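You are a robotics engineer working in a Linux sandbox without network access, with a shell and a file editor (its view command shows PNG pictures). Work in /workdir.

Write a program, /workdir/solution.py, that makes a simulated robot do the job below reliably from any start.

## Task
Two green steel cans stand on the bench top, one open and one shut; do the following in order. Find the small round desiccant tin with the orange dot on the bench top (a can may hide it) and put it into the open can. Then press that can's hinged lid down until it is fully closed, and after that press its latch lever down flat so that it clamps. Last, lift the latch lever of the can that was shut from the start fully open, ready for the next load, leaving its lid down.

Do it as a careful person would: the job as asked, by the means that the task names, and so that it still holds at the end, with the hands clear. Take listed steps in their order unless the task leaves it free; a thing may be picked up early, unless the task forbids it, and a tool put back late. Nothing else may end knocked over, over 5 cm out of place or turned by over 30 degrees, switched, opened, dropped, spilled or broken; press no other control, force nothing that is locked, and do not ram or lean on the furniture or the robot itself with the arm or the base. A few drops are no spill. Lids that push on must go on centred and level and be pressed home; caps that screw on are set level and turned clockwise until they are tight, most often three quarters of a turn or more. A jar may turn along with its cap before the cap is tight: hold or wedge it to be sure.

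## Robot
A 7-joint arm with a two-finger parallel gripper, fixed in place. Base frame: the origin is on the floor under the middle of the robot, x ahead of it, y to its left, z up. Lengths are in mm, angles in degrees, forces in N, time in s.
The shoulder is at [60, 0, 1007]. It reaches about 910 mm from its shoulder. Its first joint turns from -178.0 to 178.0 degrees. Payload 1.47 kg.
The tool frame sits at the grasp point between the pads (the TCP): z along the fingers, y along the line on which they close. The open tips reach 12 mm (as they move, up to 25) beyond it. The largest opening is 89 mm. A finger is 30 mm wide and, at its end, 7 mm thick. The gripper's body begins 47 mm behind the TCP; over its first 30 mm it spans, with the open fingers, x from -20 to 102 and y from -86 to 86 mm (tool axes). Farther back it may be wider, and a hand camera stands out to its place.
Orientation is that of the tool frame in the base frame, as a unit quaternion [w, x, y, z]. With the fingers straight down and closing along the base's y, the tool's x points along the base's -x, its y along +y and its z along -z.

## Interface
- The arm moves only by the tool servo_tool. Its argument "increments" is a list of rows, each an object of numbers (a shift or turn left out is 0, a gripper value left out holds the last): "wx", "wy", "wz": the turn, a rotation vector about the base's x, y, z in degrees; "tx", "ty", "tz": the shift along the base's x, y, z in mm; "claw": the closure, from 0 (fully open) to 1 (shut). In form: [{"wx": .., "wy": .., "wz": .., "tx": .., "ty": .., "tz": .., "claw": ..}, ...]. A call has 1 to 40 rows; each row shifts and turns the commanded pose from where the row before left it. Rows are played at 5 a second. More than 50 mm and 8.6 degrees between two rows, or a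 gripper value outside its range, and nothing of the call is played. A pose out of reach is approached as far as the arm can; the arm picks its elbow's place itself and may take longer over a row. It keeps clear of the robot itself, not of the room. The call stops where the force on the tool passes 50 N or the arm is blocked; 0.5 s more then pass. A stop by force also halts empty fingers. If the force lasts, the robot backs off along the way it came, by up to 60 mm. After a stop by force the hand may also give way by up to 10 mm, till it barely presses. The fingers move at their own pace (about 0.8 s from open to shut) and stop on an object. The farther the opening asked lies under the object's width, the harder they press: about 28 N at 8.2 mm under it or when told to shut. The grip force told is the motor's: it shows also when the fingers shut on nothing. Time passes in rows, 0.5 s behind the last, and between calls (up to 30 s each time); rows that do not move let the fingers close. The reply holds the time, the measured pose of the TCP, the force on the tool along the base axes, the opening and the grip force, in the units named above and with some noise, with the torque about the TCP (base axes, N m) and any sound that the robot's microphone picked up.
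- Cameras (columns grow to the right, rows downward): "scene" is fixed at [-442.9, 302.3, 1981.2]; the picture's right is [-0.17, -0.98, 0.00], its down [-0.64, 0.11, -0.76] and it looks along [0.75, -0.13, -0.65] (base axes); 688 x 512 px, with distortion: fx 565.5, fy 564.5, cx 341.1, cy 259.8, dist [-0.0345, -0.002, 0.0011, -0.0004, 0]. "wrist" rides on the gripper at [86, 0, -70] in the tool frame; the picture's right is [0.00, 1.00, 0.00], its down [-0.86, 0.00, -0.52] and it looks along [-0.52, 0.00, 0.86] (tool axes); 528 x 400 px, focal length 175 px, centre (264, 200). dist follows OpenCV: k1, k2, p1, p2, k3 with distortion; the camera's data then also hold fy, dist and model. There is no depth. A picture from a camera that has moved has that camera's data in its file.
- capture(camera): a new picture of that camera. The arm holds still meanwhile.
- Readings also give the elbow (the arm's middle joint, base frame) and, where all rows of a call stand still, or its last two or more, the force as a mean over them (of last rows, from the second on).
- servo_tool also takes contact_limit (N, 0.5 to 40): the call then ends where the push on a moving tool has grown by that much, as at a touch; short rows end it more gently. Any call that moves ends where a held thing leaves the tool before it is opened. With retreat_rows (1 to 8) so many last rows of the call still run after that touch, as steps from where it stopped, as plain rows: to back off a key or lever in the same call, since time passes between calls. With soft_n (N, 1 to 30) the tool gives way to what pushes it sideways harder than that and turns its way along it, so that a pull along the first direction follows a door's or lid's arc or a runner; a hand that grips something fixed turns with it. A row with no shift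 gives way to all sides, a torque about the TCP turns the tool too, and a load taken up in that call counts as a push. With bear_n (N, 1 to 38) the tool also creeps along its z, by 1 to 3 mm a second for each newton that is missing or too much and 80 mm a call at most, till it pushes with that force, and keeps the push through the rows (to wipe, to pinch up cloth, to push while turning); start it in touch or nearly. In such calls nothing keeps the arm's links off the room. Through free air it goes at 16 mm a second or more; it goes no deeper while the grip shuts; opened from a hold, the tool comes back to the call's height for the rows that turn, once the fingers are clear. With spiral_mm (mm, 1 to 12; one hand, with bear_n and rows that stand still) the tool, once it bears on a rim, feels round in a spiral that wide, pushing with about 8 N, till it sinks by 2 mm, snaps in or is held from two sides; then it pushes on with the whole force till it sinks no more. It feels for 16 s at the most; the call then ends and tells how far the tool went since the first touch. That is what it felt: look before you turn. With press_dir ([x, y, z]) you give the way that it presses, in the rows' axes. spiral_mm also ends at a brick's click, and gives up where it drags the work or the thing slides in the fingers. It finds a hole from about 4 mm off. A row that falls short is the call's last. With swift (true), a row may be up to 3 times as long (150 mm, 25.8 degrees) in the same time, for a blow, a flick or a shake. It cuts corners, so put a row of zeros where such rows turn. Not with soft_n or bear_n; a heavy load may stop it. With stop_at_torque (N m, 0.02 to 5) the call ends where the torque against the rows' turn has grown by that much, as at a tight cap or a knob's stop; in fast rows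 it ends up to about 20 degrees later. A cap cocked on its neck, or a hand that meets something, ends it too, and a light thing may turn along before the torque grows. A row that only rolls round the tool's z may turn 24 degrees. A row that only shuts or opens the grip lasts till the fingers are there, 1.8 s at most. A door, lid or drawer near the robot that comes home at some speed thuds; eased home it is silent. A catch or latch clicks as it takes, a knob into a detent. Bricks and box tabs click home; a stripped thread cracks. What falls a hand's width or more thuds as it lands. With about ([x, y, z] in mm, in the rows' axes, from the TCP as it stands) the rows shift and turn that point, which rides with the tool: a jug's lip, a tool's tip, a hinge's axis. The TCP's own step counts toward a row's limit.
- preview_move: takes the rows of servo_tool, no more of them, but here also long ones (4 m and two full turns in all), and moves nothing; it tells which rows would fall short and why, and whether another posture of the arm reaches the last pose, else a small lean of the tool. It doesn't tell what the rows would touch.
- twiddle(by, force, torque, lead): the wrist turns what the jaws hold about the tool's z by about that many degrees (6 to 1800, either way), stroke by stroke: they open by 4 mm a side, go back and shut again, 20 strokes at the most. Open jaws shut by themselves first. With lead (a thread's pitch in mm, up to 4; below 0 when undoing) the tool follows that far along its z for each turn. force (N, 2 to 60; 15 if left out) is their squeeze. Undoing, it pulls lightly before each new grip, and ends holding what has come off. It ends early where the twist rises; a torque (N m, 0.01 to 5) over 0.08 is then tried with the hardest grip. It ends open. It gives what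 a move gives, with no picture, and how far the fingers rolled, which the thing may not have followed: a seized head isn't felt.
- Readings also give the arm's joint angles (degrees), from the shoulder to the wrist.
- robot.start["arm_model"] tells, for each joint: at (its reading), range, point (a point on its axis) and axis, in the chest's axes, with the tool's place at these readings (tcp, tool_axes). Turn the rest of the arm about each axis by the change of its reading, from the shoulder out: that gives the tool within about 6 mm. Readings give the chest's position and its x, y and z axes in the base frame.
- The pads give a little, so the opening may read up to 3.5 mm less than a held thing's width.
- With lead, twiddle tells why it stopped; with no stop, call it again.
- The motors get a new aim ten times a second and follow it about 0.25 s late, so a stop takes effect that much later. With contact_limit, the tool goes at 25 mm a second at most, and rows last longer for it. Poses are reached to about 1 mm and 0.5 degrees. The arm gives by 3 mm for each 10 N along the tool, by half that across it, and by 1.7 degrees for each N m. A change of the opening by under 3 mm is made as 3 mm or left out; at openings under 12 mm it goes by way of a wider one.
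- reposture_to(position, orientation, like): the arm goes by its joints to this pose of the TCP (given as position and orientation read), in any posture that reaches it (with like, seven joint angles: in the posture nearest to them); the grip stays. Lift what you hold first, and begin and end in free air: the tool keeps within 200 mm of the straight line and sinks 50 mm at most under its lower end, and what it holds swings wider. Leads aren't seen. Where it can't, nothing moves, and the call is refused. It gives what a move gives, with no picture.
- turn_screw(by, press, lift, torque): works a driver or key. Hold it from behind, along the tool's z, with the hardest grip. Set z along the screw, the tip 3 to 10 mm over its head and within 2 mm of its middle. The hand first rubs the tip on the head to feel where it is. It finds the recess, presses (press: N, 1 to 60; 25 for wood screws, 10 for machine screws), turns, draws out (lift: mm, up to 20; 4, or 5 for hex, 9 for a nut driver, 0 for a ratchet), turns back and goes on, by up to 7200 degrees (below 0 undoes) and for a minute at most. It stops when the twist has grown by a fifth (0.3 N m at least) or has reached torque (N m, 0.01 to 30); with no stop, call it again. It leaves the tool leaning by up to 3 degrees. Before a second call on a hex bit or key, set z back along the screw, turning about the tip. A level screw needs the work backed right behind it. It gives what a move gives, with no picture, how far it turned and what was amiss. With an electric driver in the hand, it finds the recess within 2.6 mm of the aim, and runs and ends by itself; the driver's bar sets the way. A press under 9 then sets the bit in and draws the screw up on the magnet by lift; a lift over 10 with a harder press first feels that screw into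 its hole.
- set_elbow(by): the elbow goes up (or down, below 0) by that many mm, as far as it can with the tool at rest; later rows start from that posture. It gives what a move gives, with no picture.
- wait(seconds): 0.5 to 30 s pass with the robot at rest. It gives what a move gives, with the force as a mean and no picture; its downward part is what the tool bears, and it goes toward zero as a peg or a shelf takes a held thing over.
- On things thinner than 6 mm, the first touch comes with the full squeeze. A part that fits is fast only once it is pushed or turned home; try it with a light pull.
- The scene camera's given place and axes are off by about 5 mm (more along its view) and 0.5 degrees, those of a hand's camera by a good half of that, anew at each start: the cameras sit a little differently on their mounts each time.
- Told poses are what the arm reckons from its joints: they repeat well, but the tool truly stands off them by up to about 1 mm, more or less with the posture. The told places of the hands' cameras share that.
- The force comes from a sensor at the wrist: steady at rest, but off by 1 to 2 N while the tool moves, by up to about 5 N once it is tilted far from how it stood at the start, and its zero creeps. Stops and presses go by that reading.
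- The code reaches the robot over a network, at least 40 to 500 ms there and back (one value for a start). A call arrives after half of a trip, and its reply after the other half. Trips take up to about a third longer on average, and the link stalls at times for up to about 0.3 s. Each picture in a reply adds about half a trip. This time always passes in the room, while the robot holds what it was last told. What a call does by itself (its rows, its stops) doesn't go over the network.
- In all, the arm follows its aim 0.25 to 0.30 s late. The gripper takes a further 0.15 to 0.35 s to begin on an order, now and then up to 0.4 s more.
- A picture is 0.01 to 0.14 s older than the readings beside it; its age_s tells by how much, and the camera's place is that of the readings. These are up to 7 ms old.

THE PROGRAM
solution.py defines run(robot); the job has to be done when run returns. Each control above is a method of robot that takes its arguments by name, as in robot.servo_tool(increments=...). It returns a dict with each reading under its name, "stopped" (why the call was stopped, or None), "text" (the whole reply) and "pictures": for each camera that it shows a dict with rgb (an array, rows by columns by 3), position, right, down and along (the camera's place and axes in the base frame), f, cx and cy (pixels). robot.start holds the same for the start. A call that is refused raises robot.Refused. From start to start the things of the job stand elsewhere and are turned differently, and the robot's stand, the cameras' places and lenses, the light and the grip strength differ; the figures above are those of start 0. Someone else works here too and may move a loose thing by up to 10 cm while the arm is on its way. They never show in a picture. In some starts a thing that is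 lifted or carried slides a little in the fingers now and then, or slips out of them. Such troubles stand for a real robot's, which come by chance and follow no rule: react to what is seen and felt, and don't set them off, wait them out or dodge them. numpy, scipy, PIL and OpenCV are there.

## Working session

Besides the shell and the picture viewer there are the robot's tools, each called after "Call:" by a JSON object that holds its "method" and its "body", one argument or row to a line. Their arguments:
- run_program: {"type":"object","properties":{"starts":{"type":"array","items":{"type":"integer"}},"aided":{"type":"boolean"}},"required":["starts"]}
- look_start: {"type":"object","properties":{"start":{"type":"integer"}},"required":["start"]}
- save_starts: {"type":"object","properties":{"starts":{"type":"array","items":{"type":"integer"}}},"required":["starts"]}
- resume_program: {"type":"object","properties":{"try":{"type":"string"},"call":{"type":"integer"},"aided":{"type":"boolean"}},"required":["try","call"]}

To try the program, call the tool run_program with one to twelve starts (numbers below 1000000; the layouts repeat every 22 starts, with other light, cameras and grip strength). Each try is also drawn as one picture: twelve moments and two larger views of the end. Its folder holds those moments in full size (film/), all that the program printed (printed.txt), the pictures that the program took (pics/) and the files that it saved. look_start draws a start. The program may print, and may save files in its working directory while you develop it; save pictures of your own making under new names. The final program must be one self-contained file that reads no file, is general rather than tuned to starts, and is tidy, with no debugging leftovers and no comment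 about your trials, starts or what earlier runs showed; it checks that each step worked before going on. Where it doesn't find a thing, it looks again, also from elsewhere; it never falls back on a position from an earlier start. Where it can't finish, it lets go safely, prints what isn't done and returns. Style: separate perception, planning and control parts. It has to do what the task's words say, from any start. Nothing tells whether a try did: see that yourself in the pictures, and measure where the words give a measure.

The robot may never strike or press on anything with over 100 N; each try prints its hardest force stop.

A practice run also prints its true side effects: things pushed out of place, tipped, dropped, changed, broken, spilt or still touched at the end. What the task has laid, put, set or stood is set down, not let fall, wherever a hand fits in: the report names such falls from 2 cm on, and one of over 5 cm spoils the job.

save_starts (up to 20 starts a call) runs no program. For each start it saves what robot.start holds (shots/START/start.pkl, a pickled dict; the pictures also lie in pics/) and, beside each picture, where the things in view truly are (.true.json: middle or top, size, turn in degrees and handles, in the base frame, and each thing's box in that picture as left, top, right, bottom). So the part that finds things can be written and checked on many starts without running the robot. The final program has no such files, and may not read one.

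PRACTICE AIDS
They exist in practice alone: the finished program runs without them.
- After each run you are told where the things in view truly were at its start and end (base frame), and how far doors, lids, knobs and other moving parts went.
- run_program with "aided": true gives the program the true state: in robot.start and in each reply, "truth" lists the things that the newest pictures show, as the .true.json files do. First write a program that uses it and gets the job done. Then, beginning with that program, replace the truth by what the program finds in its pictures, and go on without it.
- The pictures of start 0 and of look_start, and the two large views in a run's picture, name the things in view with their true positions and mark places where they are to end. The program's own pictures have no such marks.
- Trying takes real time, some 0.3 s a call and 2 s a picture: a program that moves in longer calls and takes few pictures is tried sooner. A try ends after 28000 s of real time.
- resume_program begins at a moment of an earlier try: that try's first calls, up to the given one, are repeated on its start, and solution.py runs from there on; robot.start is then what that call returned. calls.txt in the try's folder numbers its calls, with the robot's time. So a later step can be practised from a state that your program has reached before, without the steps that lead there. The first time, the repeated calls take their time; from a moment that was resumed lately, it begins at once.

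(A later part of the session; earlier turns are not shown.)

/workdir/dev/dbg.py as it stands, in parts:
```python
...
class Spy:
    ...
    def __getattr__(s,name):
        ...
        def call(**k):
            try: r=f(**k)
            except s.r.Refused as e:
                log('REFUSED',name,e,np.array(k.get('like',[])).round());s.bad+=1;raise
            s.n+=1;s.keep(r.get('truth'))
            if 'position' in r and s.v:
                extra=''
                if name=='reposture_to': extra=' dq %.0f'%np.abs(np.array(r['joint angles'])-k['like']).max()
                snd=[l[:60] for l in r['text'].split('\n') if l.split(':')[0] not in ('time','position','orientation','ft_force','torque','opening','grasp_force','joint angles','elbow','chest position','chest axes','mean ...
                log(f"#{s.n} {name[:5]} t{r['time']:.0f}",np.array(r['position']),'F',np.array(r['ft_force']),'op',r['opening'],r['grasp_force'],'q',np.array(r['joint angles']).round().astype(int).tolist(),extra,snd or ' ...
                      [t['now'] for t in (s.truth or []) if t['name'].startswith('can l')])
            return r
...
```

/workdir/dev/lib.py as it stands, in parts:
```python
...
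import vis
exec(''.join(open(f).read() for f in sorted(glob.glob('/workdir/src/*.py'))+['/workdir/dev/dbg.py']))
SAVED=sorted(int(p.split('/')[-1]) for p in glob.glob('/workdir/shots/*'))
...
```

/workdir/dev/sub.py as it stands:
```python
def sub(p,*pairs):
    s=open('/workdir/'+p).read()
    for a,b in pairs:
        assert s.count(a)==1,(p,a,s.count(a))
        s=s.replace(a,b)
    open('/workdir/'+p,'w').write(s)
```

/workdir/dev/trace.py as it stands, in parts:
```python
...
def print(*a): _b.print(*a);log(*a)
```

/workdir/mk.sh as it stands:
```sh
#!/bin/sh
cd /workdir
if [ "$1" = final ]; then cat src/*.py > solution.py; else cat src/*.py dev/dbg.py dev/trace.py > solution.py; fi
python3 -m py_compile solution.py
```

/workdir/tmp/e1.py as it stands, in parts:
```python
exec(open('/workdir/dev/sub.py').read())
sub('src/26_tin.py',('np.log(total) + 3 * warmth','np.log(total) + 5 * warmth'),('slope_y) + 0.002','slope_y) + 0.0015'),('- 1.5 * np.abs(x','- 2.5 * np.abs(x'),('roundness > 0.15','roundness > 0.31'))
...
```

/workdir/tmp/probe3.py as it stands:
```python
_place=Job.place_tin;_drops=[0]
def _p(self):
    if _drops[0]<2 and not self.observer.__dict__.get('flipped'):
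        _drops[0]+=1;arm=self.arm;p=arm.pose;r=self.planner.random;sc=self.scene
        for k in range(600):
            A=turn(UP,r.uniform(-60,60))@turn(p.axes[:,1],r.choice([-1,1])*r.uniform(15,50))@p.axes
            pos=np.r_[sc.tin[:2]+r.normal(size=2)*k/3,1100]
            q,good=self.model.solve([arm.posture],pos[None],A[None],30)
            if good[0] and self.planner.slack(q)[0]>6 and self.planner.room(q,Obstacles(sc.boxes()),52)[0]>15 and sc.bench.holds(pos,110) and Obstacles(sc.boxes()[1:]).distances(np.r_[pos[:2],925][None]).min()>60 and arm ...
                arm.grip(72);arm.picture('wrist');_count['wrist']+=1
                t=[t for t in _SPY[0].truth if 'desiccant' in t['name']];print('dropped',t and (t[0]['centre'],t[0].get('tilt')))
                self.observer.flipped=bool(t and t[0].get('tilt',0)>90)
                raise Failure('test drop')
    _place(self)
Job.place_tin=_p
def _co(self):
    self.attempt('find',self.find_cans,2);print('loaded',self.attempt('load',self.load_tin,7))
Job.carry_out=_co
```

View /workdir/runs/026_start6/film.png

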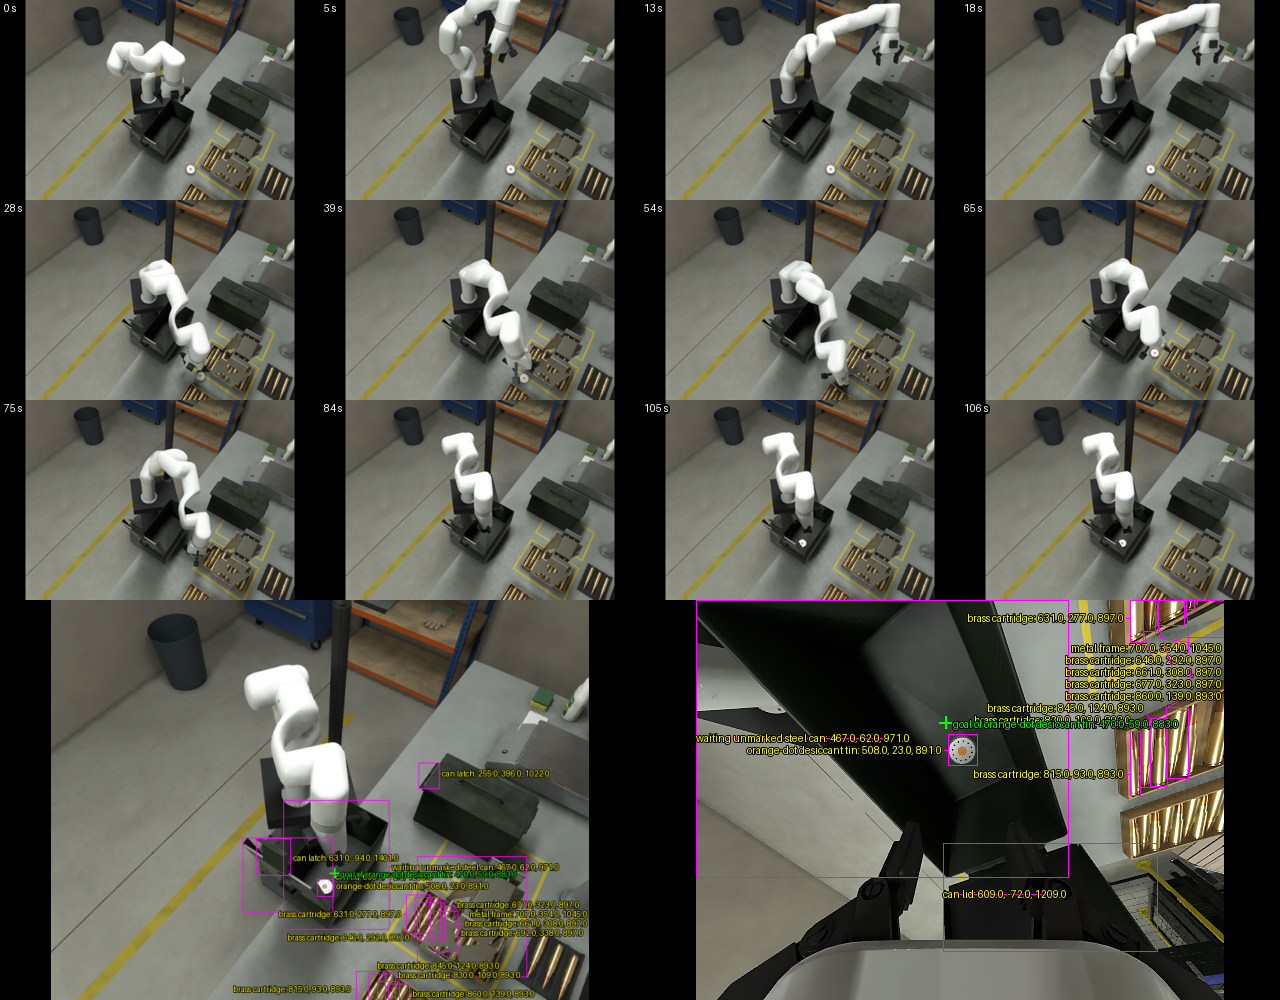

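```bash
cd /workdir && grep -n "repos" runs/026_start6/calls.txt | head -20 | cut -c1-260 | tail -4; python3 - <<'EOF'
import glob,re,numpy as np
D=[];
for f in sorted(glob.glob('/workdir/runs/0[12][0-9]*/trace.txt')):
    prev=None
    for l in open(f):
        g=re.search(r' q \[([^\]]*)\]',l)
        if l.startswith('REFUSED'): print(f[14:25],'from',prev,'REFUSED',l.split('moved')[-1].strip()[:80]) if int(f[14:17])>=18 else None
        if g:
            d=re.search(r'dq (\d+)',l)
            if d:
                D.append(int(d.group(1)))
                if D[-1]>14: print(f[14:25],'from',prev,'got',g.group(1),'dq',D[-1],l[l.index('[')+0:l.index(']')+1])
            prev=g.group(1)
print(len(D),np.percentile(D,[50,90,99]))
EOF
```

```text
34:34 60.2 s reposture_to
35:35 62.7 s reposture_to
40:40 68.9 s reposture_to
47:47 81.2 s reposture_to
014_start1/ from 23, -51, -17, 114, 7, 103, -98 got -34, -63, -9, 126, 39, 106, -62 dq 29 [ 242.2   24.7 1257.5]
014_start2/ from 22, -69, -41, 158, -144, -48, 13 got -5, -53, -25, 141, -104, -26, 35 dq 42 [ 406.3  -51.5 1301.8]
014_start2/ from -5, -53, -25, 141, -104, -26, 35 got -48, -41, -6, 122, -115, -43, 83 dq 75 [ 398.2 -139.5 1330.2]
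014_start2/ from 6, -63, -24, 133, -59, 32, 23 got 18, -74, -25, 144, 1, 74, -43 dq 27 [ 305.9  -12.6 1150.3]
014_start2/ from 18, -74, -25, 144, 1, 74, -43 got 18, -73, -25, 144, 1, 74, -43 dq 27 [ 306.4  -13.1 1150.8]
014_start2/ from 18, -73, -25, 144, 1, 74, -43 got 29, -81, -23, 144, -9, 77, -25 dq 16 [ 293.4   -4.5 1159.6]
014_start2/ from 29, -81, -23, 144, -9, 77, -25 got 29, -81, -24, 144, -9, 77, -25 dq 16 [ 293.4   -4.5 1159.5]
014_start2/ from 29, -81, -24, 144, -9, 77, -25 got 29, -81, -24, 144, -9, 77, -25 dq 16 [ 293.4   -4.5 1159.5]
014_start2/ from 29, -81, -24, 144, -9, 77, -25 got 29, -81, -24, 144, -9, 77, -25 dq 16 [ 293.4   -4.5 1159.5]
014_start4/ from 87, -56, -10, 96, -33, 116, 50 got 99, -52, -60, 74, -40, 96, 31 dq 20 [ 561.9  -94.5 1257.4]
014_start4/ from 122, -62, -54, 95, -46, 117, -44 got 56, -75, -18, 132, -1, 53, -45 dq 31 [ 295.4  114.2 1352.6]
014_start5/ from 129, -36, -72, 89, -34, 102, -102 got 63, -40, -54, 91, 35, 88, -102 dq 52 [ 420.5   36.1 1385.5]
014_start5/ from 63, -40, -54, 91, 35, 88, -102 got 51, -47, -43, 95, 40, 97, -79 dq 26 [ 308.2   41.6 1415.1]
014_start5/ from 51, -47, -43, 95, 40, 97, -79 got 45, -56, -33, 104, 29, 103, -75 dq 24 [ 242.4   44.8 1353.8]
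014_start5/ from 45, -56, -33, 104, 29, 103, -75 got 42, -60, -32, 105, 28, 99, -74 dq 26 [ 235.3   28.4 1367.6]
014_start5/ from 42, -60, -32, 105, 28, 99, -74 got 11, -66, -29, 126, 49, 94, -83 dq 62 [ 222.    41.2 1346.7]
014_start5/ from 11, -66, -29, 126, 49, 94, -83 got 12, -67, -28, 123, 41, 101, -81 dq 31 [ 192.3   38.3 1319.3]
014_start5/ from 12, -67, -28, 123, 41, 101, -81 got 11, -66, -28, 126, 49, 94, -82 dq 62 [ 221.9   41.7 1346.5]
014_start5/ from 11, -66, -28, 126, 49, 94, -82 got 20, -66, -28, 121, 41, 95, -72 dq 21 [ 211.2   45.  1347.8]
014_start5/ from 20, -66, -28, 121, 41, 95, -72 got 13, -66, -29, 125, 47, 94, -82 dq 57 [ 222.9   41.7 1342.1]
014_start5/ from 13, -66, -29, 125, 47, 94, -82 got 13, -65, -29, 122, 43, 98, -78 dq 28 [ 210.3   32.  1339. ]
014_start5/ from 13, -65, -29, 122, 43, 98, -78 got 13, -66, -29, 125, 47, 94, -82 dq 57 [ 222.6   41.4 1342.7]
014_start5/ from 13, -66, -29, 125, 47, 94, -82 got 12, -66, -28, 125, 43, 95, -81 dq 28 [ 221.9   41.8 1324.9]
014_start5/ from 12, -66, -28, 125, 43, 95, -81 got 9, -54, -35, 125, 56, 109, -93 dq 55 [ 227.5   35.4 1323.7]
014_start5/ from 9, -54, -35, 125, 56, 109, -93 got 12, -53, -38, 120, 52, 116, -88 dq 25 [ 202.1   16.6 1323.4]
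014_start5/ from 12, -53, -38, 120, 52, 116, -88 got 10, -54, -36, 126, 56, 109, -93 dq 54 [ 227.4   35.6 1323.4]
014_start5/ from 10, -54, -36, 126, 56, 109, -93 got 6, -55, -31, 126, 50, 109, -90 dq 31 [ 224.9   49.4 1295.9]
017_start11 from 19, 6, 8, 53, 6, 77, 13 got -1, 1, -6, 53, 25, 66, -2 dq 15 [ 597.1   17.1 1519.2]
018_start12 from 102, 71, -138, 97, 58, 131, 9 REFUSED [  95.   76. -142.   96.   63.  138.   29.]
018_start14 from 58, 1, 24, 87, -89, 119, -87 REFUSED [  77.   14.   21.   90. -109.  129.  -94.]
019_start21 from 96, -29, -50, 63, -3, 47, -12 REFUSED [116. -24. -69.  93. -20.  96. 111.]
019_start22 from 35, -8, 24, 66, -19, 104, 29 got 22, 2, 11, 50, -20, 110, 12 dq 18 [ 463.6  150.9 1373.5]
019_start22 from -32, 15, 42, 49, 6, 86, 32 REFUSED [-69. -22.  59.  49.  33. 100.  69.]
019_start22 from -64, -9, 24, 68, 78, 126, -18 got -58, 3, 26, 72, 80, 136, -64 dq 16 [ 399.6   42.  1394.4]
021_start18 from 92, -14, 4, 108, -51, 101, 109 got 84, 1, -10, 69, -20, 84, 52 dq 15 [ 280.8  479.7 1314.2]
021_start18 from -40, 68, 120, 80, -23, 109, -88 got -55, 30, 85, 79, 22, 110, -116 dq 53 [ 427.8  199.1 1209.3]
021_start18 from -56, 37, 93, 76, 22, 110, -106 got -58, 38, 94, 74, 24, 110, -104 dq 18 [ 421.4  179.6 1269.4]
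021_start18 from -59, 40, 94, 76, 30, 107, -102 got -60, 37, 88, 76, 38, 108, -104 dq 16 [ 439.   177.  1301.5]
023_start12 from -14, 21, 12, 33, -13, 70, 52 REFUSED [ -2.   3.  25.  44. -16.  76.  -9.]
023_start12 from -23, -10, -22, 81, 55, 123, -28 REFUSED [ -6.   7. -31. 105. 107. 117.  82.]
023_start12 from -23, -10, -22, 81, 55, 123, -28 REFUSED [-14.  -1. -26.  93.  81. 120.  27.]
023_start12 from -21, -2, -21, 93, 82, 120, 27 REFUSED [ -6.   7. -31. 105. 107. 117.  82.]
023_start7/ from 32, -1, -46, 70, 32, 108, -38 got 52, -2, -12, 61, -25, 65, 64 dq 17 [ 527.7  269.1 1484.9]
023_start7/ from 62, -6, 7, 68, -40, 59, 72 got 66, 1, 18, 91, -41, 80, 87 dq 19 [ 262.4  493.8 1186.9]
026_start6/ from 31, 55, -48, 50, 57, 86, 92 got 24, 60, -49, 29, 48, 100, 88 dq 24 [721.5 174.8 997.9]
1113 [ 2.  6. 31.]
```

```bash
cd /workdir && python3 - <<'EOF'
exec(open('/workdir/dev/sub.py').read())
sub('dev/dbg.py',('''extra=' dq %.0f'%np.abs(np.array(r['joint angles'])-k['like']).max()''','''
                    dq=np.abs(np.array(r['joint angles'])-k['like']).max();extra=' dq %.0f'%dq
                    if dq>10 or r['stopped']: extra+=' like %s to %s %s'%tuple(np.round(k[a],n).tolist() for a,n in(('like',1),('position',1),('orientation',4)))'''),
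("if name=='reposture_to': \n","if name=='reposture_to':\n"))
EOF
ls tmp | tr '\n' ' '; cat runs/015_start0/printed.txt | cut -c1-220 | head -60; cat src/*.py dev/dbg.py dev/trace.py tmp/probe3.py > solution.py
```

```text
a.png arm.npz b.png c1.py c2.py caps.py carry.py carry2.py carve.pkl carve.py col.npz core.py cv.py d1.py d2.py discs.pkl e1.py fake.py feas.py feas3.py feas3b.py hand.npz hv.py ikt.py kin0.py lay.png lay.py m1.py m2.py m3.py m4.py m5.py m6.py m7.py m8.py mont.py mv.py o1 o1.txt o2 o2.txt ortho.py ov.py patch.py probe1.py probe2.py probe3.py r2.py rect.py rect2.py rs.py s1.py s2.py s3.py s4.py s5.py s6.py sheet.py sheet0.png sheet12.png sheet16.png sheet20.png sheet4.png sheet8.png show.py t1.py t2.py t3.py top.py v1.py 
```

Call:
{"method": "run_program", "body": {
  "starts": [6],
  "aided": true
}}

```text
start 6: the program ran to its end; ended at 517 s after 315 calls; force stops 0; side effects: desiccant was dropped, not set down; orange-dot desiccant tin was let fall 17 cm into its place; picture: runs/027_start6/film.png
truly, at the start (base frame, mm): orange-dot desiccant tin middle [682.0, 153.0, 887.0], turned 87.0 degrees; waiting unmarked steel can top [470.0, 60.0, 883.0], turned 46.0 degrees; can lid middle [608.0, -72.0, 1209.0], turned to 103.0 degrees (shut 0.0, open 103.0); can latch middle [631.0, -93.0, 1401.0], turned to 70.0 degrees (shut 0.0, open 70.0); can latch middle [255.0, 396.0, 1022.0], turned to -0.0 degrees (shut 0.0, open 70.0); waiting unmarked steel can middle [467.0, 63.0, 971.0], turned 46.0 degrees; metal frame middle [707.0, 354.0, 1045.0], turned -45.0 degrees; brass cartridge middle [631.0, 277.0, 897.0], turned 48.0 degrees
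truly, at the end (base frame, mm): orange-dot desiccant tin middle [829.0, 117.0, 909.0], turned 8.0 degrees; waiting unmarked steel can top [470.0, 60.0, 883.0], turned 46.0 degrees; can lid middle [608.0, -72.0, 1209.0], turned to 103.0 degrees (shut 0.0, open 103.0); can latch middle [631.0, -93.0, 1401.0], turned to 70.0 degrees (shut 0.0, open 70.0); can latch middle [255.0, 396.0, 1022.0], turned to -0.0 degrees (shut 0.0, open 70.0); metal frame middle [707.0, 354.0, 1045.0], turned -45.0 degrees; brass cartridge middle [631.0, 277.0, 897.0], turned 48.0 degrees; brass cartridge middle [646.0, 292.0, 897.0], turned 48.0 degrees; waiting unmarked steel can middle [467.0, 63.0, 971.0], turned 46.0 degrees; brass cartridge middle [661.0, 308.0, 897.0], turned 48.0 degrees; brass cartridge middle [677.0, 323.0, 897.0], turned 48.0 degrees; brass cartridge middle [692.0, 338.0, 897.0], turned 48.0 degrees; brass cartridge middle [707.0, 354.0, 897.0], turned 48.0 degrees; can lid middle [366.0, 508.0, 1066.0], turned to -0.0 degrees (shut 0.0, open 103.0); full wooden tray middle [707.0, 354.0, 897.0], turned -45.0 degrees; brass cartridge middle [722.0, 369.0, 897.0], turned 48.0 degrees
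truly, parts that move: can lid turns from 0 (shut) to 103 (open) degrees: 103 at the start, 103 to 103 on the way, 103 at the end; can latch turns from 0 (shut) to 70 (open) degrees: 70 at the start, 70 to 70 on the way, 70 at the end; can latch turns from 0 (shut) to 70 (open) degrees: -0 at the start, -0 to -0 on the way, -0 at the end; can lid turns from 0 (shut) to 103 (open) degrees: 103 at the start, 103 to 103 on the way, 103 at the end; can lid turns from 0 (shut) to 103 (open) degrees: -0 at the start, -0 to -0 on the way, -0 at the end; bench scale tare button slides from 0 (shut) to 2 (open) mm: -0 at the start, -0 to -0 on the way, -0 at the end; right bench drawer slides from 0 (shut) to 360 (open) mm: 0 at the start, 0 to 0 on the way, 0 at the end; reset button slides from 0 (shut) to 4 (open) mm: -0 at the start, -0 to -0 on the way, -0 at the end
dropped ([829.0, 117.0, 909.0], 179)
While load: test drop
While load: the tin was not found
While load: the tin was not found
While load: the tin was not found
While load: the tin was not found
While load: the tin was not found
While load: the tin was not found
loaded False
refused 0
```

```bash
cd /workdir && ./mk.sh && wc -l src/*.py && cat src/00_head.py src/10_models.py
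```

```text
   96 src/00_head.py
  268 src/10_models.py
  112 src/20_view.py
  101 src/22_cans.py
  159 src/24_track.py
   63 src/26_tin.py
  129 src/28_observer.py
  258 src/30_plan.py
  352 src/35_strokes.py
  113 src/40_ctrl.py
  315 src/50_job.py
 1966 total
"""Put the desiccant tin into the open can, shut and latch that can, then unlatch the other can.

Parts: geometry and models, perception, planning, control, and the job itself.
Lengths are in mm, angles in degrees, forces in N; positions are in the robot's base frame.
"""
from copy import deepcopy
from dataclasses import dataclass, replace
from types import SimpleNamespace

import cv2
import numpy as np
from scipy import ndimage
from scipy.spatial.transform import Rotation

UP = np.array([0.0, 0.0, 1.0])


class Failure(Exception):
    """A step could not be carried out."""


# ======================================================================================
# Geometry
# ======================================================================================

def unit(vector):
    vector = np.asarray(vector, float)
    return vector / np.linalg.norm(vector, axis=-1, keepdims=True)


def turn(axis, angle):
    """Rotation matrix for a turn about a unit axis."""
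    return Rotation.from_rotvec(np.radians(angle) * np.asarray(axis, float)).as_matrix()


def turn_between(start, end):
    """Rotation vector, in degrees, that takes one orientation to another."""
    return np.degrees(Rotation.from_matrix(end @ np.swapaxes(start, -1, -2)).as_rotvec())


def tool_axes(fingers, camera_side):
    """Tool orientation whose z runs along `fingers` and whose x leans to `camera_side`."""
    z = unit(fingers)
    x = unit(camera_side - z * np.dot(camera_side, z))
    return np.column_stack([x, np.cross(z, x), z])


def wrap(angle):
    return (angle + 180.0) % 360.0 - 180.0


@dataclass(frozen=True)
class Frame:
    """A rigid pose: an origin and three axes (the columns of `axes`)."""
    origin: np.ndarray
    axes: np.ndarray

    def point(self, local):
        return np.asarray(local, float) @ self.axes.T + self.origin

    def local(self, point):
        return (np.asarray(point, float) - self.origin) @ self.axes

    def child(self, origin, axes):
        return Frame(self.point(origin), self.axes @ axes)

    def shifted(self, shift):
        return Frame(self.origin + shift, self.axes)

    def box(self, low, high):
        low, high = np.asarray(low, float), np.asarray(high, float)
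        return Box(self.point((low + high) / 2), self.axes, (high - low) / 2)


@dataclass(frozen=True)
class Box:
    centre: np.ndarray
    axes: np.ndarray
    half: np.ndarray


BASE = Frame(np.zeros(3), np.eye(3))


def reading_pose(reading):
    """The tool's pose in one of the robot's replies."""
    w, x, y, z = reading["orientation"]
    return Frame(np.array(reading["position"], float), Rotation.from_quat([x, y, z, w]).as_matrix())


def camera_pose(picture):
    """A camera's pose as told with its picture: x to the right, y down, z along the view."""
    return Frame(np.array(picture["position"], float),
                 np.column_stack([unit(picture[key]) for key in ("right", "down", "along")]))


# ======================================================================================
# Models of the things, the workplace and the robot
# ======================================================================================

BENCH_TOP = 880.0
TIN_RADIUS, TIN_HEIGHT = 26.0, 14.0
LOAD, SPARE = 0, 1  # the can that takes the tin, and the can that stands shut


@dataclass(frozen=True)
class Can:
    """A steel can. Its own x runs from the hinge to the latch, its z up from the bench top."""
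    x: float
    y: float
    yaw: float
    lid: float = 0.0
    lever: float = 0.0

    HALF_LENGTH, HALF_WIDTH, HEIGHT, WALL = 147.5, 77.6, 183.0, 2.6
    LID_OPEN, LEVER_OPEN = 103.0, 70.0
    LID_LENGTH, LID_HALF_WIDTH, LID_TOP, LID_SKIRT = 302.0, 81.0, 7.0, -9.0
    HANDLE_HEIGHT, HANDLE_RADIUS = 24.0, 5.0
    LEVER_HALF_WIDTH, LEVER_FACE, LEVER_BEND, LIP_LENGTH = 28.5, 6.5, -65.5, 20.0

    @property
    def frame(self):
        return Frame(np.array([self.x, self.y, BENCH_TOP]), turn(UP, self.yaw))

    @property
    def lid_frame(self):
        """At the hinge; x runs along the lid, z out of its top."""
        return self.frame.child([-150.5, 0, 181], turn([0, -1, 0], self.lid))

    @property
    def lever_frame(self):
        """At the lever's pivot; the lever hangs along -z, and x points out of its face."""
        return self.lid_frame.child([305.5, 0, 3], turn([0, -1, 0], self.lever))

    @property
    def lip_frame(self):
        """Like the lever's frame, for the lip that flares out from the lever's end."""
        return self.lever_frame.child([5.2, 0, self.LEVER_BEND], turn([0, -1, 0], 43))

    def body_boxes(self):
        """The four walls, or one block where the lid is down."""
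        a, b, h, w = self.HALF_LENGTH, self.HALF_WIDTH, self.HEIGHT, self.WALL
        if self.lid == 0:
            return [self.frame.box((-a, -b, 0), (a, b, h))]
        spans = [((-a, -b, 0), (a, w - b, h)), ((-a, b - w, 0), (a, b, h)),
                 ((-a, -b, 0), (w - a, b, h)), ((a - w, -b, 0), (a, b, h))]
        return [self.frame.box(low, high) for low, high in spans]

    def lid_boxes(self):
        b = self.LID_HALF_WIDTH
        return [self.lid_frame.box((0, -b, self.LID_SKIRT), (self.LID_LENGTH, b, self.LID_TOP)),
                self.lid_frame.box((80, -self.HANDLE_RADIUS, 0),
                                   (221, self.HANDLE_RADIUS, self.HANDLE_HEIGHT + self.HANDLE_RADIUS))]

    def lever_boxes(self):
        b = self.LEVER_HALF_WIDTH
        return [self.lever_frame.box((-4, -b, self.LEVER_BEND), (self.LEVER_FACE, b, 4)),
                self.lip_frame.box((-1.3, -b, -self.LIP_LENGTH), (1.3, b, 0))]

    def boxes(self):
        return self.body_boxes() + self.lid_boxes() + self.lever_boxes()

    def outline_boxes(self):
        """What makes the can's outline in a picture: the body as a block, the lid, its skirts, the lever."""
        b, lid = self.LID_HALF_WIDTH, self.lid_frame
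        return replace(self, lid=0).body_boxes() + [
            lid.box((0, -b, self.LID_TOP - 4), (self.LID_LENGTH, b, self.LID_TOP)),
            lid.box((0, -b, self.LID_SKIRT), (self.LID_LENGTH, 2 - b, self.LID_TOP)),
            lid.box((0, b - 2, self.LID_SKIRT), (self.LID_LENGTH, b, self.LID_TOP)),
            self.lever_frame.box((4, -self.LEVER_HALF_WIDTH, self.LEVER_BEND),
                                 (self.LEVER_FACE, self.LEVER_HALF_WIDTH, 1)),
            self.lever_boxes()[1]]

    def rim(self):
        """Points round the top of the body, just clear of it."""
        a, b, z = self.HALF_LENGTH, self.HALF_WIDTH, self.HEIGHT + 6
        corners = np.array([(a, b, z), (-a, b, z), (-a, -b, z), (a, -b, z)])
        return self.frame.point(np.linspace(corners, np.roll(corners, 1, 0), 5, endpoint=False).reshape(-1, 3))

    def covers(self, points, margin=0.0):
        """Whether points lie over the can's footprint, widened by `margin`."""
        limits = np.array([self.HALF_LENGTH, self.HALF_WIDTH]) + margin
        return (np.abs(self.frame.local(points)[..., :2]) < limits).all(-1)

    @property
    def place(self):
        return np.array([self.x, self.y, self.yaw])

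    def moved_to(self, place):
        return replace(self, x=float(place[0]), y=float(place[1]), yaw=float(wrap(place[2])))


class Bench:
    """The bench and its equipment. Its x runs from the front edge to the wall, its y to the left."""
    TOP, SPARE_PLACE = ((0, -900, -40), (800, 800, 0)), 320.0
    TRAYS = [((332, y - 78, 0), (588, y + 78, 28)) for y in (-345, -605, -805)]
    FIXTURES = TRAYS + [
        ((-45, -900, -260), (800, 800, -40)),      # drawers and their handles
        ((380, -435, 0), (528, -257, 335)),        # metal frame
        ((640, -350, 0), (750, -190, 25)),         # mat with samples
        ((620, -900, 0), (800, -440, 420)),        # control panel
        ((260, 190, 0), (700, 500, 125)),          # scale
        ((620, -80, 0), (800, 800, 420)),          # things along the wall
        ((800, -1500, -880), (1000, 1500, 1500)),  # wall
        ((380, -1500, -880), (800, -920, 420)),    # conveyor
    ]

    def __init__(self, spare_can):
        """The spare can stands square to the bench, with its latch to the front."""
        self.frame = spare_can.frame.child([self.SPARE_PLACE, 0, 0], turn(UP, 180))

    def has_in_place(self, spare_can):
        return np.linalg.norm(self.frame.local(spare_can.frame.origin) - [self.SPARE_PLACE, 0, 0]) < 20

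    def boxes(self):
        return [self.frame.box(low, high) for low, high in [self.TOP] + self.FIXTURES]

    def tray_tops(self):
        return self.frame.point([(x, y, high[2]) for low, high in self.TRAYS
                                 for x in np.linspace(low[0], high[0], 8)[1:-1]
                                 for y in np.linspace(low[1], high[1], 6)[1:-1]])

    def holds(self, points, inset=0.0):
        """Whether points lie over the bench top, at least `inset` from its edges."""
        local = self.frame.local(points)[..., :2]
        return ((local > np.add(self.TOP[0][:2], inset)) & (local < np.subtract(self.TOP[1][:2], inset))).all(-1)


@dataclass
class Scene:
    """What is known of the workplace: the can to load, the can that stood shut, and the tin."""
    bench: Bench
    load_can: Can
    spare_can: Can
    tin: np.ndarray = None

    @property
    def cans(self):
        return self.load_can, self.spare_can

    def boxes(self):
        return self.bench.boxes() + self.load_can.boxes() + self.spare_can.boxes()


class ArmModel:
    """Kinematics of the arm and a cover of spheres for it, for whole batches of postures."""
    # (link, end, end, radius), with all joints at zero and measured from the shoulder
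    CAPSULES = [
        (0, (0, 0, -130), (0, 0, 0), 52), (0, (0, 0, 0), (0, 40, 0), 52),
        (1, (0, 70, 0), (0, 70, 115), 52), (1, (0, 35, 120), (0, 0, 125), 52),
        (2, (0, 0, 185), (0, 0, 240), 50), (2, (40, 25, 285), (52, -15, 293), 52),
        (3, (52, -65, 293), (-20, -65, 378), 50), (3, (-25, -25, 380), (-25, 8, 380), 50),
        (3, (-25, 0, 425), (-25, 0, 463), 46),
        (4, (-25, -5, 500), (-25, -60, 573), 42), (4, (-25, -60, 605), (-25, -55, 635), 42),
        (5, (-25, -15, 635), (-25, 22, 635), 46), (5, (-62, 5, 640), (-101, 0, 632), 47),
        (5, (-70, 0, 675), (-101, 0, 675), 44)]
    # (centre, radius) in the tool frame: flange, gripper body, side box, camera stalk and camera
    HAND = ([((0, 0, -168), 42), ((0, -44, -160), 13), ((0, 14, -135), 39), ((0, -14, -135), 39),
             ((2, 20, -103), 35), ((2, -20, -103), 35), ((5, 28, -72), 28), ((5, -28, -72), 28),
             ((5, 0, -72), 28), ((-45, 0, -84), 21), ((-45, 0, -106), 21),
             ((50, 0, -108), 11), ((68, 0, -96), 11), ((92, 0, -80), 21)])
    STAND = [((-140, -140, 0), (175, 215, 742)), ((-132, 138, 742), (-68, 202, 1500)),
             ((-165, 50, 1470), (-30, 285, 1610))]
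    OPEN, PAD_HALF_WIDTH, PAD_THICKNESS = 89.0, 16.0, 7.0

    def __init__(self, start):
        model = start["arm_model"]
        chest = Frame(np.array(start["chest position"]), np.array(start["chest axes"]).T)
        points, axes = np.array(model["point"], float), unit(model["axis"])
        tcp, tool = np.array(model["tcp"], float), np.array(model["tool_axes"], float)
        for i, angle in enumerate(model["at"]):
            back, pivot = turn(axes[i], -angle), points[i].copy()
            points[i:], axes[i:] = (points[i:] - pivot) @ back.T + pivot, axes[i:] @ back.T
            tcp, tool = (tcp - pivot) @ back.T + pivot, tool @ back.T
        self.points, self.axes = chest.point(points), axes @ chest.axes.T
        self.tool = chest.child(tcp, Rotation.from_matrix(tool.T).as_matrix())
        self.low, self.high = np.array(model["range"], float).T
        self.cross = np.cross(np.eye(3), self.axes[:, None])
        self.shoulder = self.points[1]
        hand, camera = reading_pose(start), camera_pose(start["pictures"]["wrist"])
        self.camera = Frame(hand.local(camera.origin), hand.axes.T @ camera.axes)
        cover = []
        for link, a, b, radius in self.CAPSULES:
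            count = int(np.linalg.norm(np.subtract(b, a)) // 45) + 2
            cover += [(link, centre, radius) for centre in np.linspace(a, b, count) + self.shoulder]
        self.arm_spheres = len(cover)
        cover += [(6, self.tool.point(centre), radius) for centre, radius in self.HAND]
        self.link = np.array([c[0] for c in cover] + [6] * len(self.finger_spheres(0)))
        self.centres = np.array([c[1] for c in cover])
        self.radii = np.array([c[2] for c in cover] + [r for _, r in self.finger_spheres(0)], float)
        self.is_pad = np.arange(len(self.link)) >= len(self.link) - 14

    @staticmethod
    def tip_reach(opening):
        """How far the finger tips stand beyond the TCP."""
        return np.sqrt(55.0 ** 2 - (opening / 2 - 9) ** 2) - 30.0

    @classmethod
    def finger_spheres(cls, opening):
        """Spheres on the finger linkage; the last fourteen cover the pads."""
        y, tip = opening / 2, cls.tip_reach(opening)
        swing = np.arcsin((y - 9) / 55) + np.radians(20)
        linkage = [((0, 35 + 46 * np.sin(swing), 46 * np.cos(swing) - 91), 9), ((0, y + 24, tip - 60), 14),
                   ((0, y + 12, tip - 42), 15)]
        pads = [((x, y + 3.5, tip - back), 5) for back in (5, 26) for x in (-11, 0, 11)]
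        pads.append(((0, y + 7, tip - 24), 8))
        return [((x, side * y, z), r) for part in (linkage, pads) for side in (1, -1) for (x, y, z), r in part]

    @classmethod
    def hand_outline(cls, opening):
        """Corner pairs, in the tool frame, of boxes round the gripper's body and fingers."""
        y, tip = opening / 2, cls.tip_reach(opening)
        finger = [((-17, y - 2, tip - 40), (17, y + 10, tip + 2)), ((-19, y - 6, tip - 64), (19, y + 30, tip - 30)),
                  ((-19, 5, -70), (19, y + 48, tip - 52))]
        mirrored = [((low[0], -high[1], low[2]), (high[0], -low[1], high[2])) for low, high in finger]
        return [((-22, -54, -110), (36, 54, -47))] + finger + mirrored

    def links(self, postures):
        """Rotation and shift of each link from its zero place: (n, 7, 3, 3) and (n, 7, 3)."""
        angles = np.radians(np.atleast_2d(postures))[..., None, None]
        own = np.eye(3) + np.sin(angles) * self.cross + (1 - np.cos(angles)) * (self.cross @ self.cross)
        shifts = self.points - np.einsum("nkij,kj->nki", own, self.points)
        for k in range(1, 7):
            shifts[:, k] = shifts[:, k - 1] + np.einsum("nij,nj->ni", own[:, k - 1], shifts[:, k])
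            own[:, k] = own[:, k - 1] @ own[:, k]
        return own, shifts

    def tool_poses(self, postures):
        turns, shifts = self.links(postures)
        return turns[:, 6] @ self.tool.origin + shifts[:, 6], turns[:, 6] @ self.tool.axes

    def tool_frame(self, posture):
        positions, axes = self.tool_poses(posture)
        return Frame(positions[0], axes[0])

    def elbows(self, postures):
        turns, shifts = self.links(postures)
        return turns[:, 2] @ self.points[3] + shifts[:, 2]

    def spheres(self, postures, opening):
        turns, shifts = self.links(postures)
        fingers = self.tool.point([centre for centre, _ in self.finger_spheres(opening)])
        centres = np.vstack([self.centres, fingers])
        return np.einsum("nsij,sj->nsi", turns[:, self.link], centres) + shifts[:, self.link]

    def solve(self, postures, positions, axes, steps):
        """Least-motion steps towards tool poses. Returns the postures and which of them got there."""
        postures = np.array(postures, float)
        for step in range(steps + 1):
            turns, shifts = self.links(postures)
            tcp = turns[:, 6] @ self.tool.origin + shifts[:, 6]
            error = np.hstack([(positions - tcp) / 200,
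                               np.radians(turn_between(turns[:, 6] @ self.tool.axes, axes))])
            if step == steps:
                return postures, np.linalg.norm(error, axis=1) < 0.004
            spin = np.einsum("nkij,kj->nki", turns, self.axes)
            lever = tcp[:, None] - np.einsum("nkij,kj->nki", turns, self.points) - shifts
            jacobian = np.concatenate([np.cross(spin, lever) / 200, spin], axis=2)
            normal = np.swapaxes(jacobian, 1, 2) @ jacobian + 1e-3 * np.eye(6)
            change = np.degrees(jacobian @ np.linalg.solve(normal, error[..., None]))[..., 0]
            change /= np.maximum(1, np.abs(change).max(axis=1, keepdims=True) / 25)
            postures = np.clip(postures + change, self.low, self.high)
```

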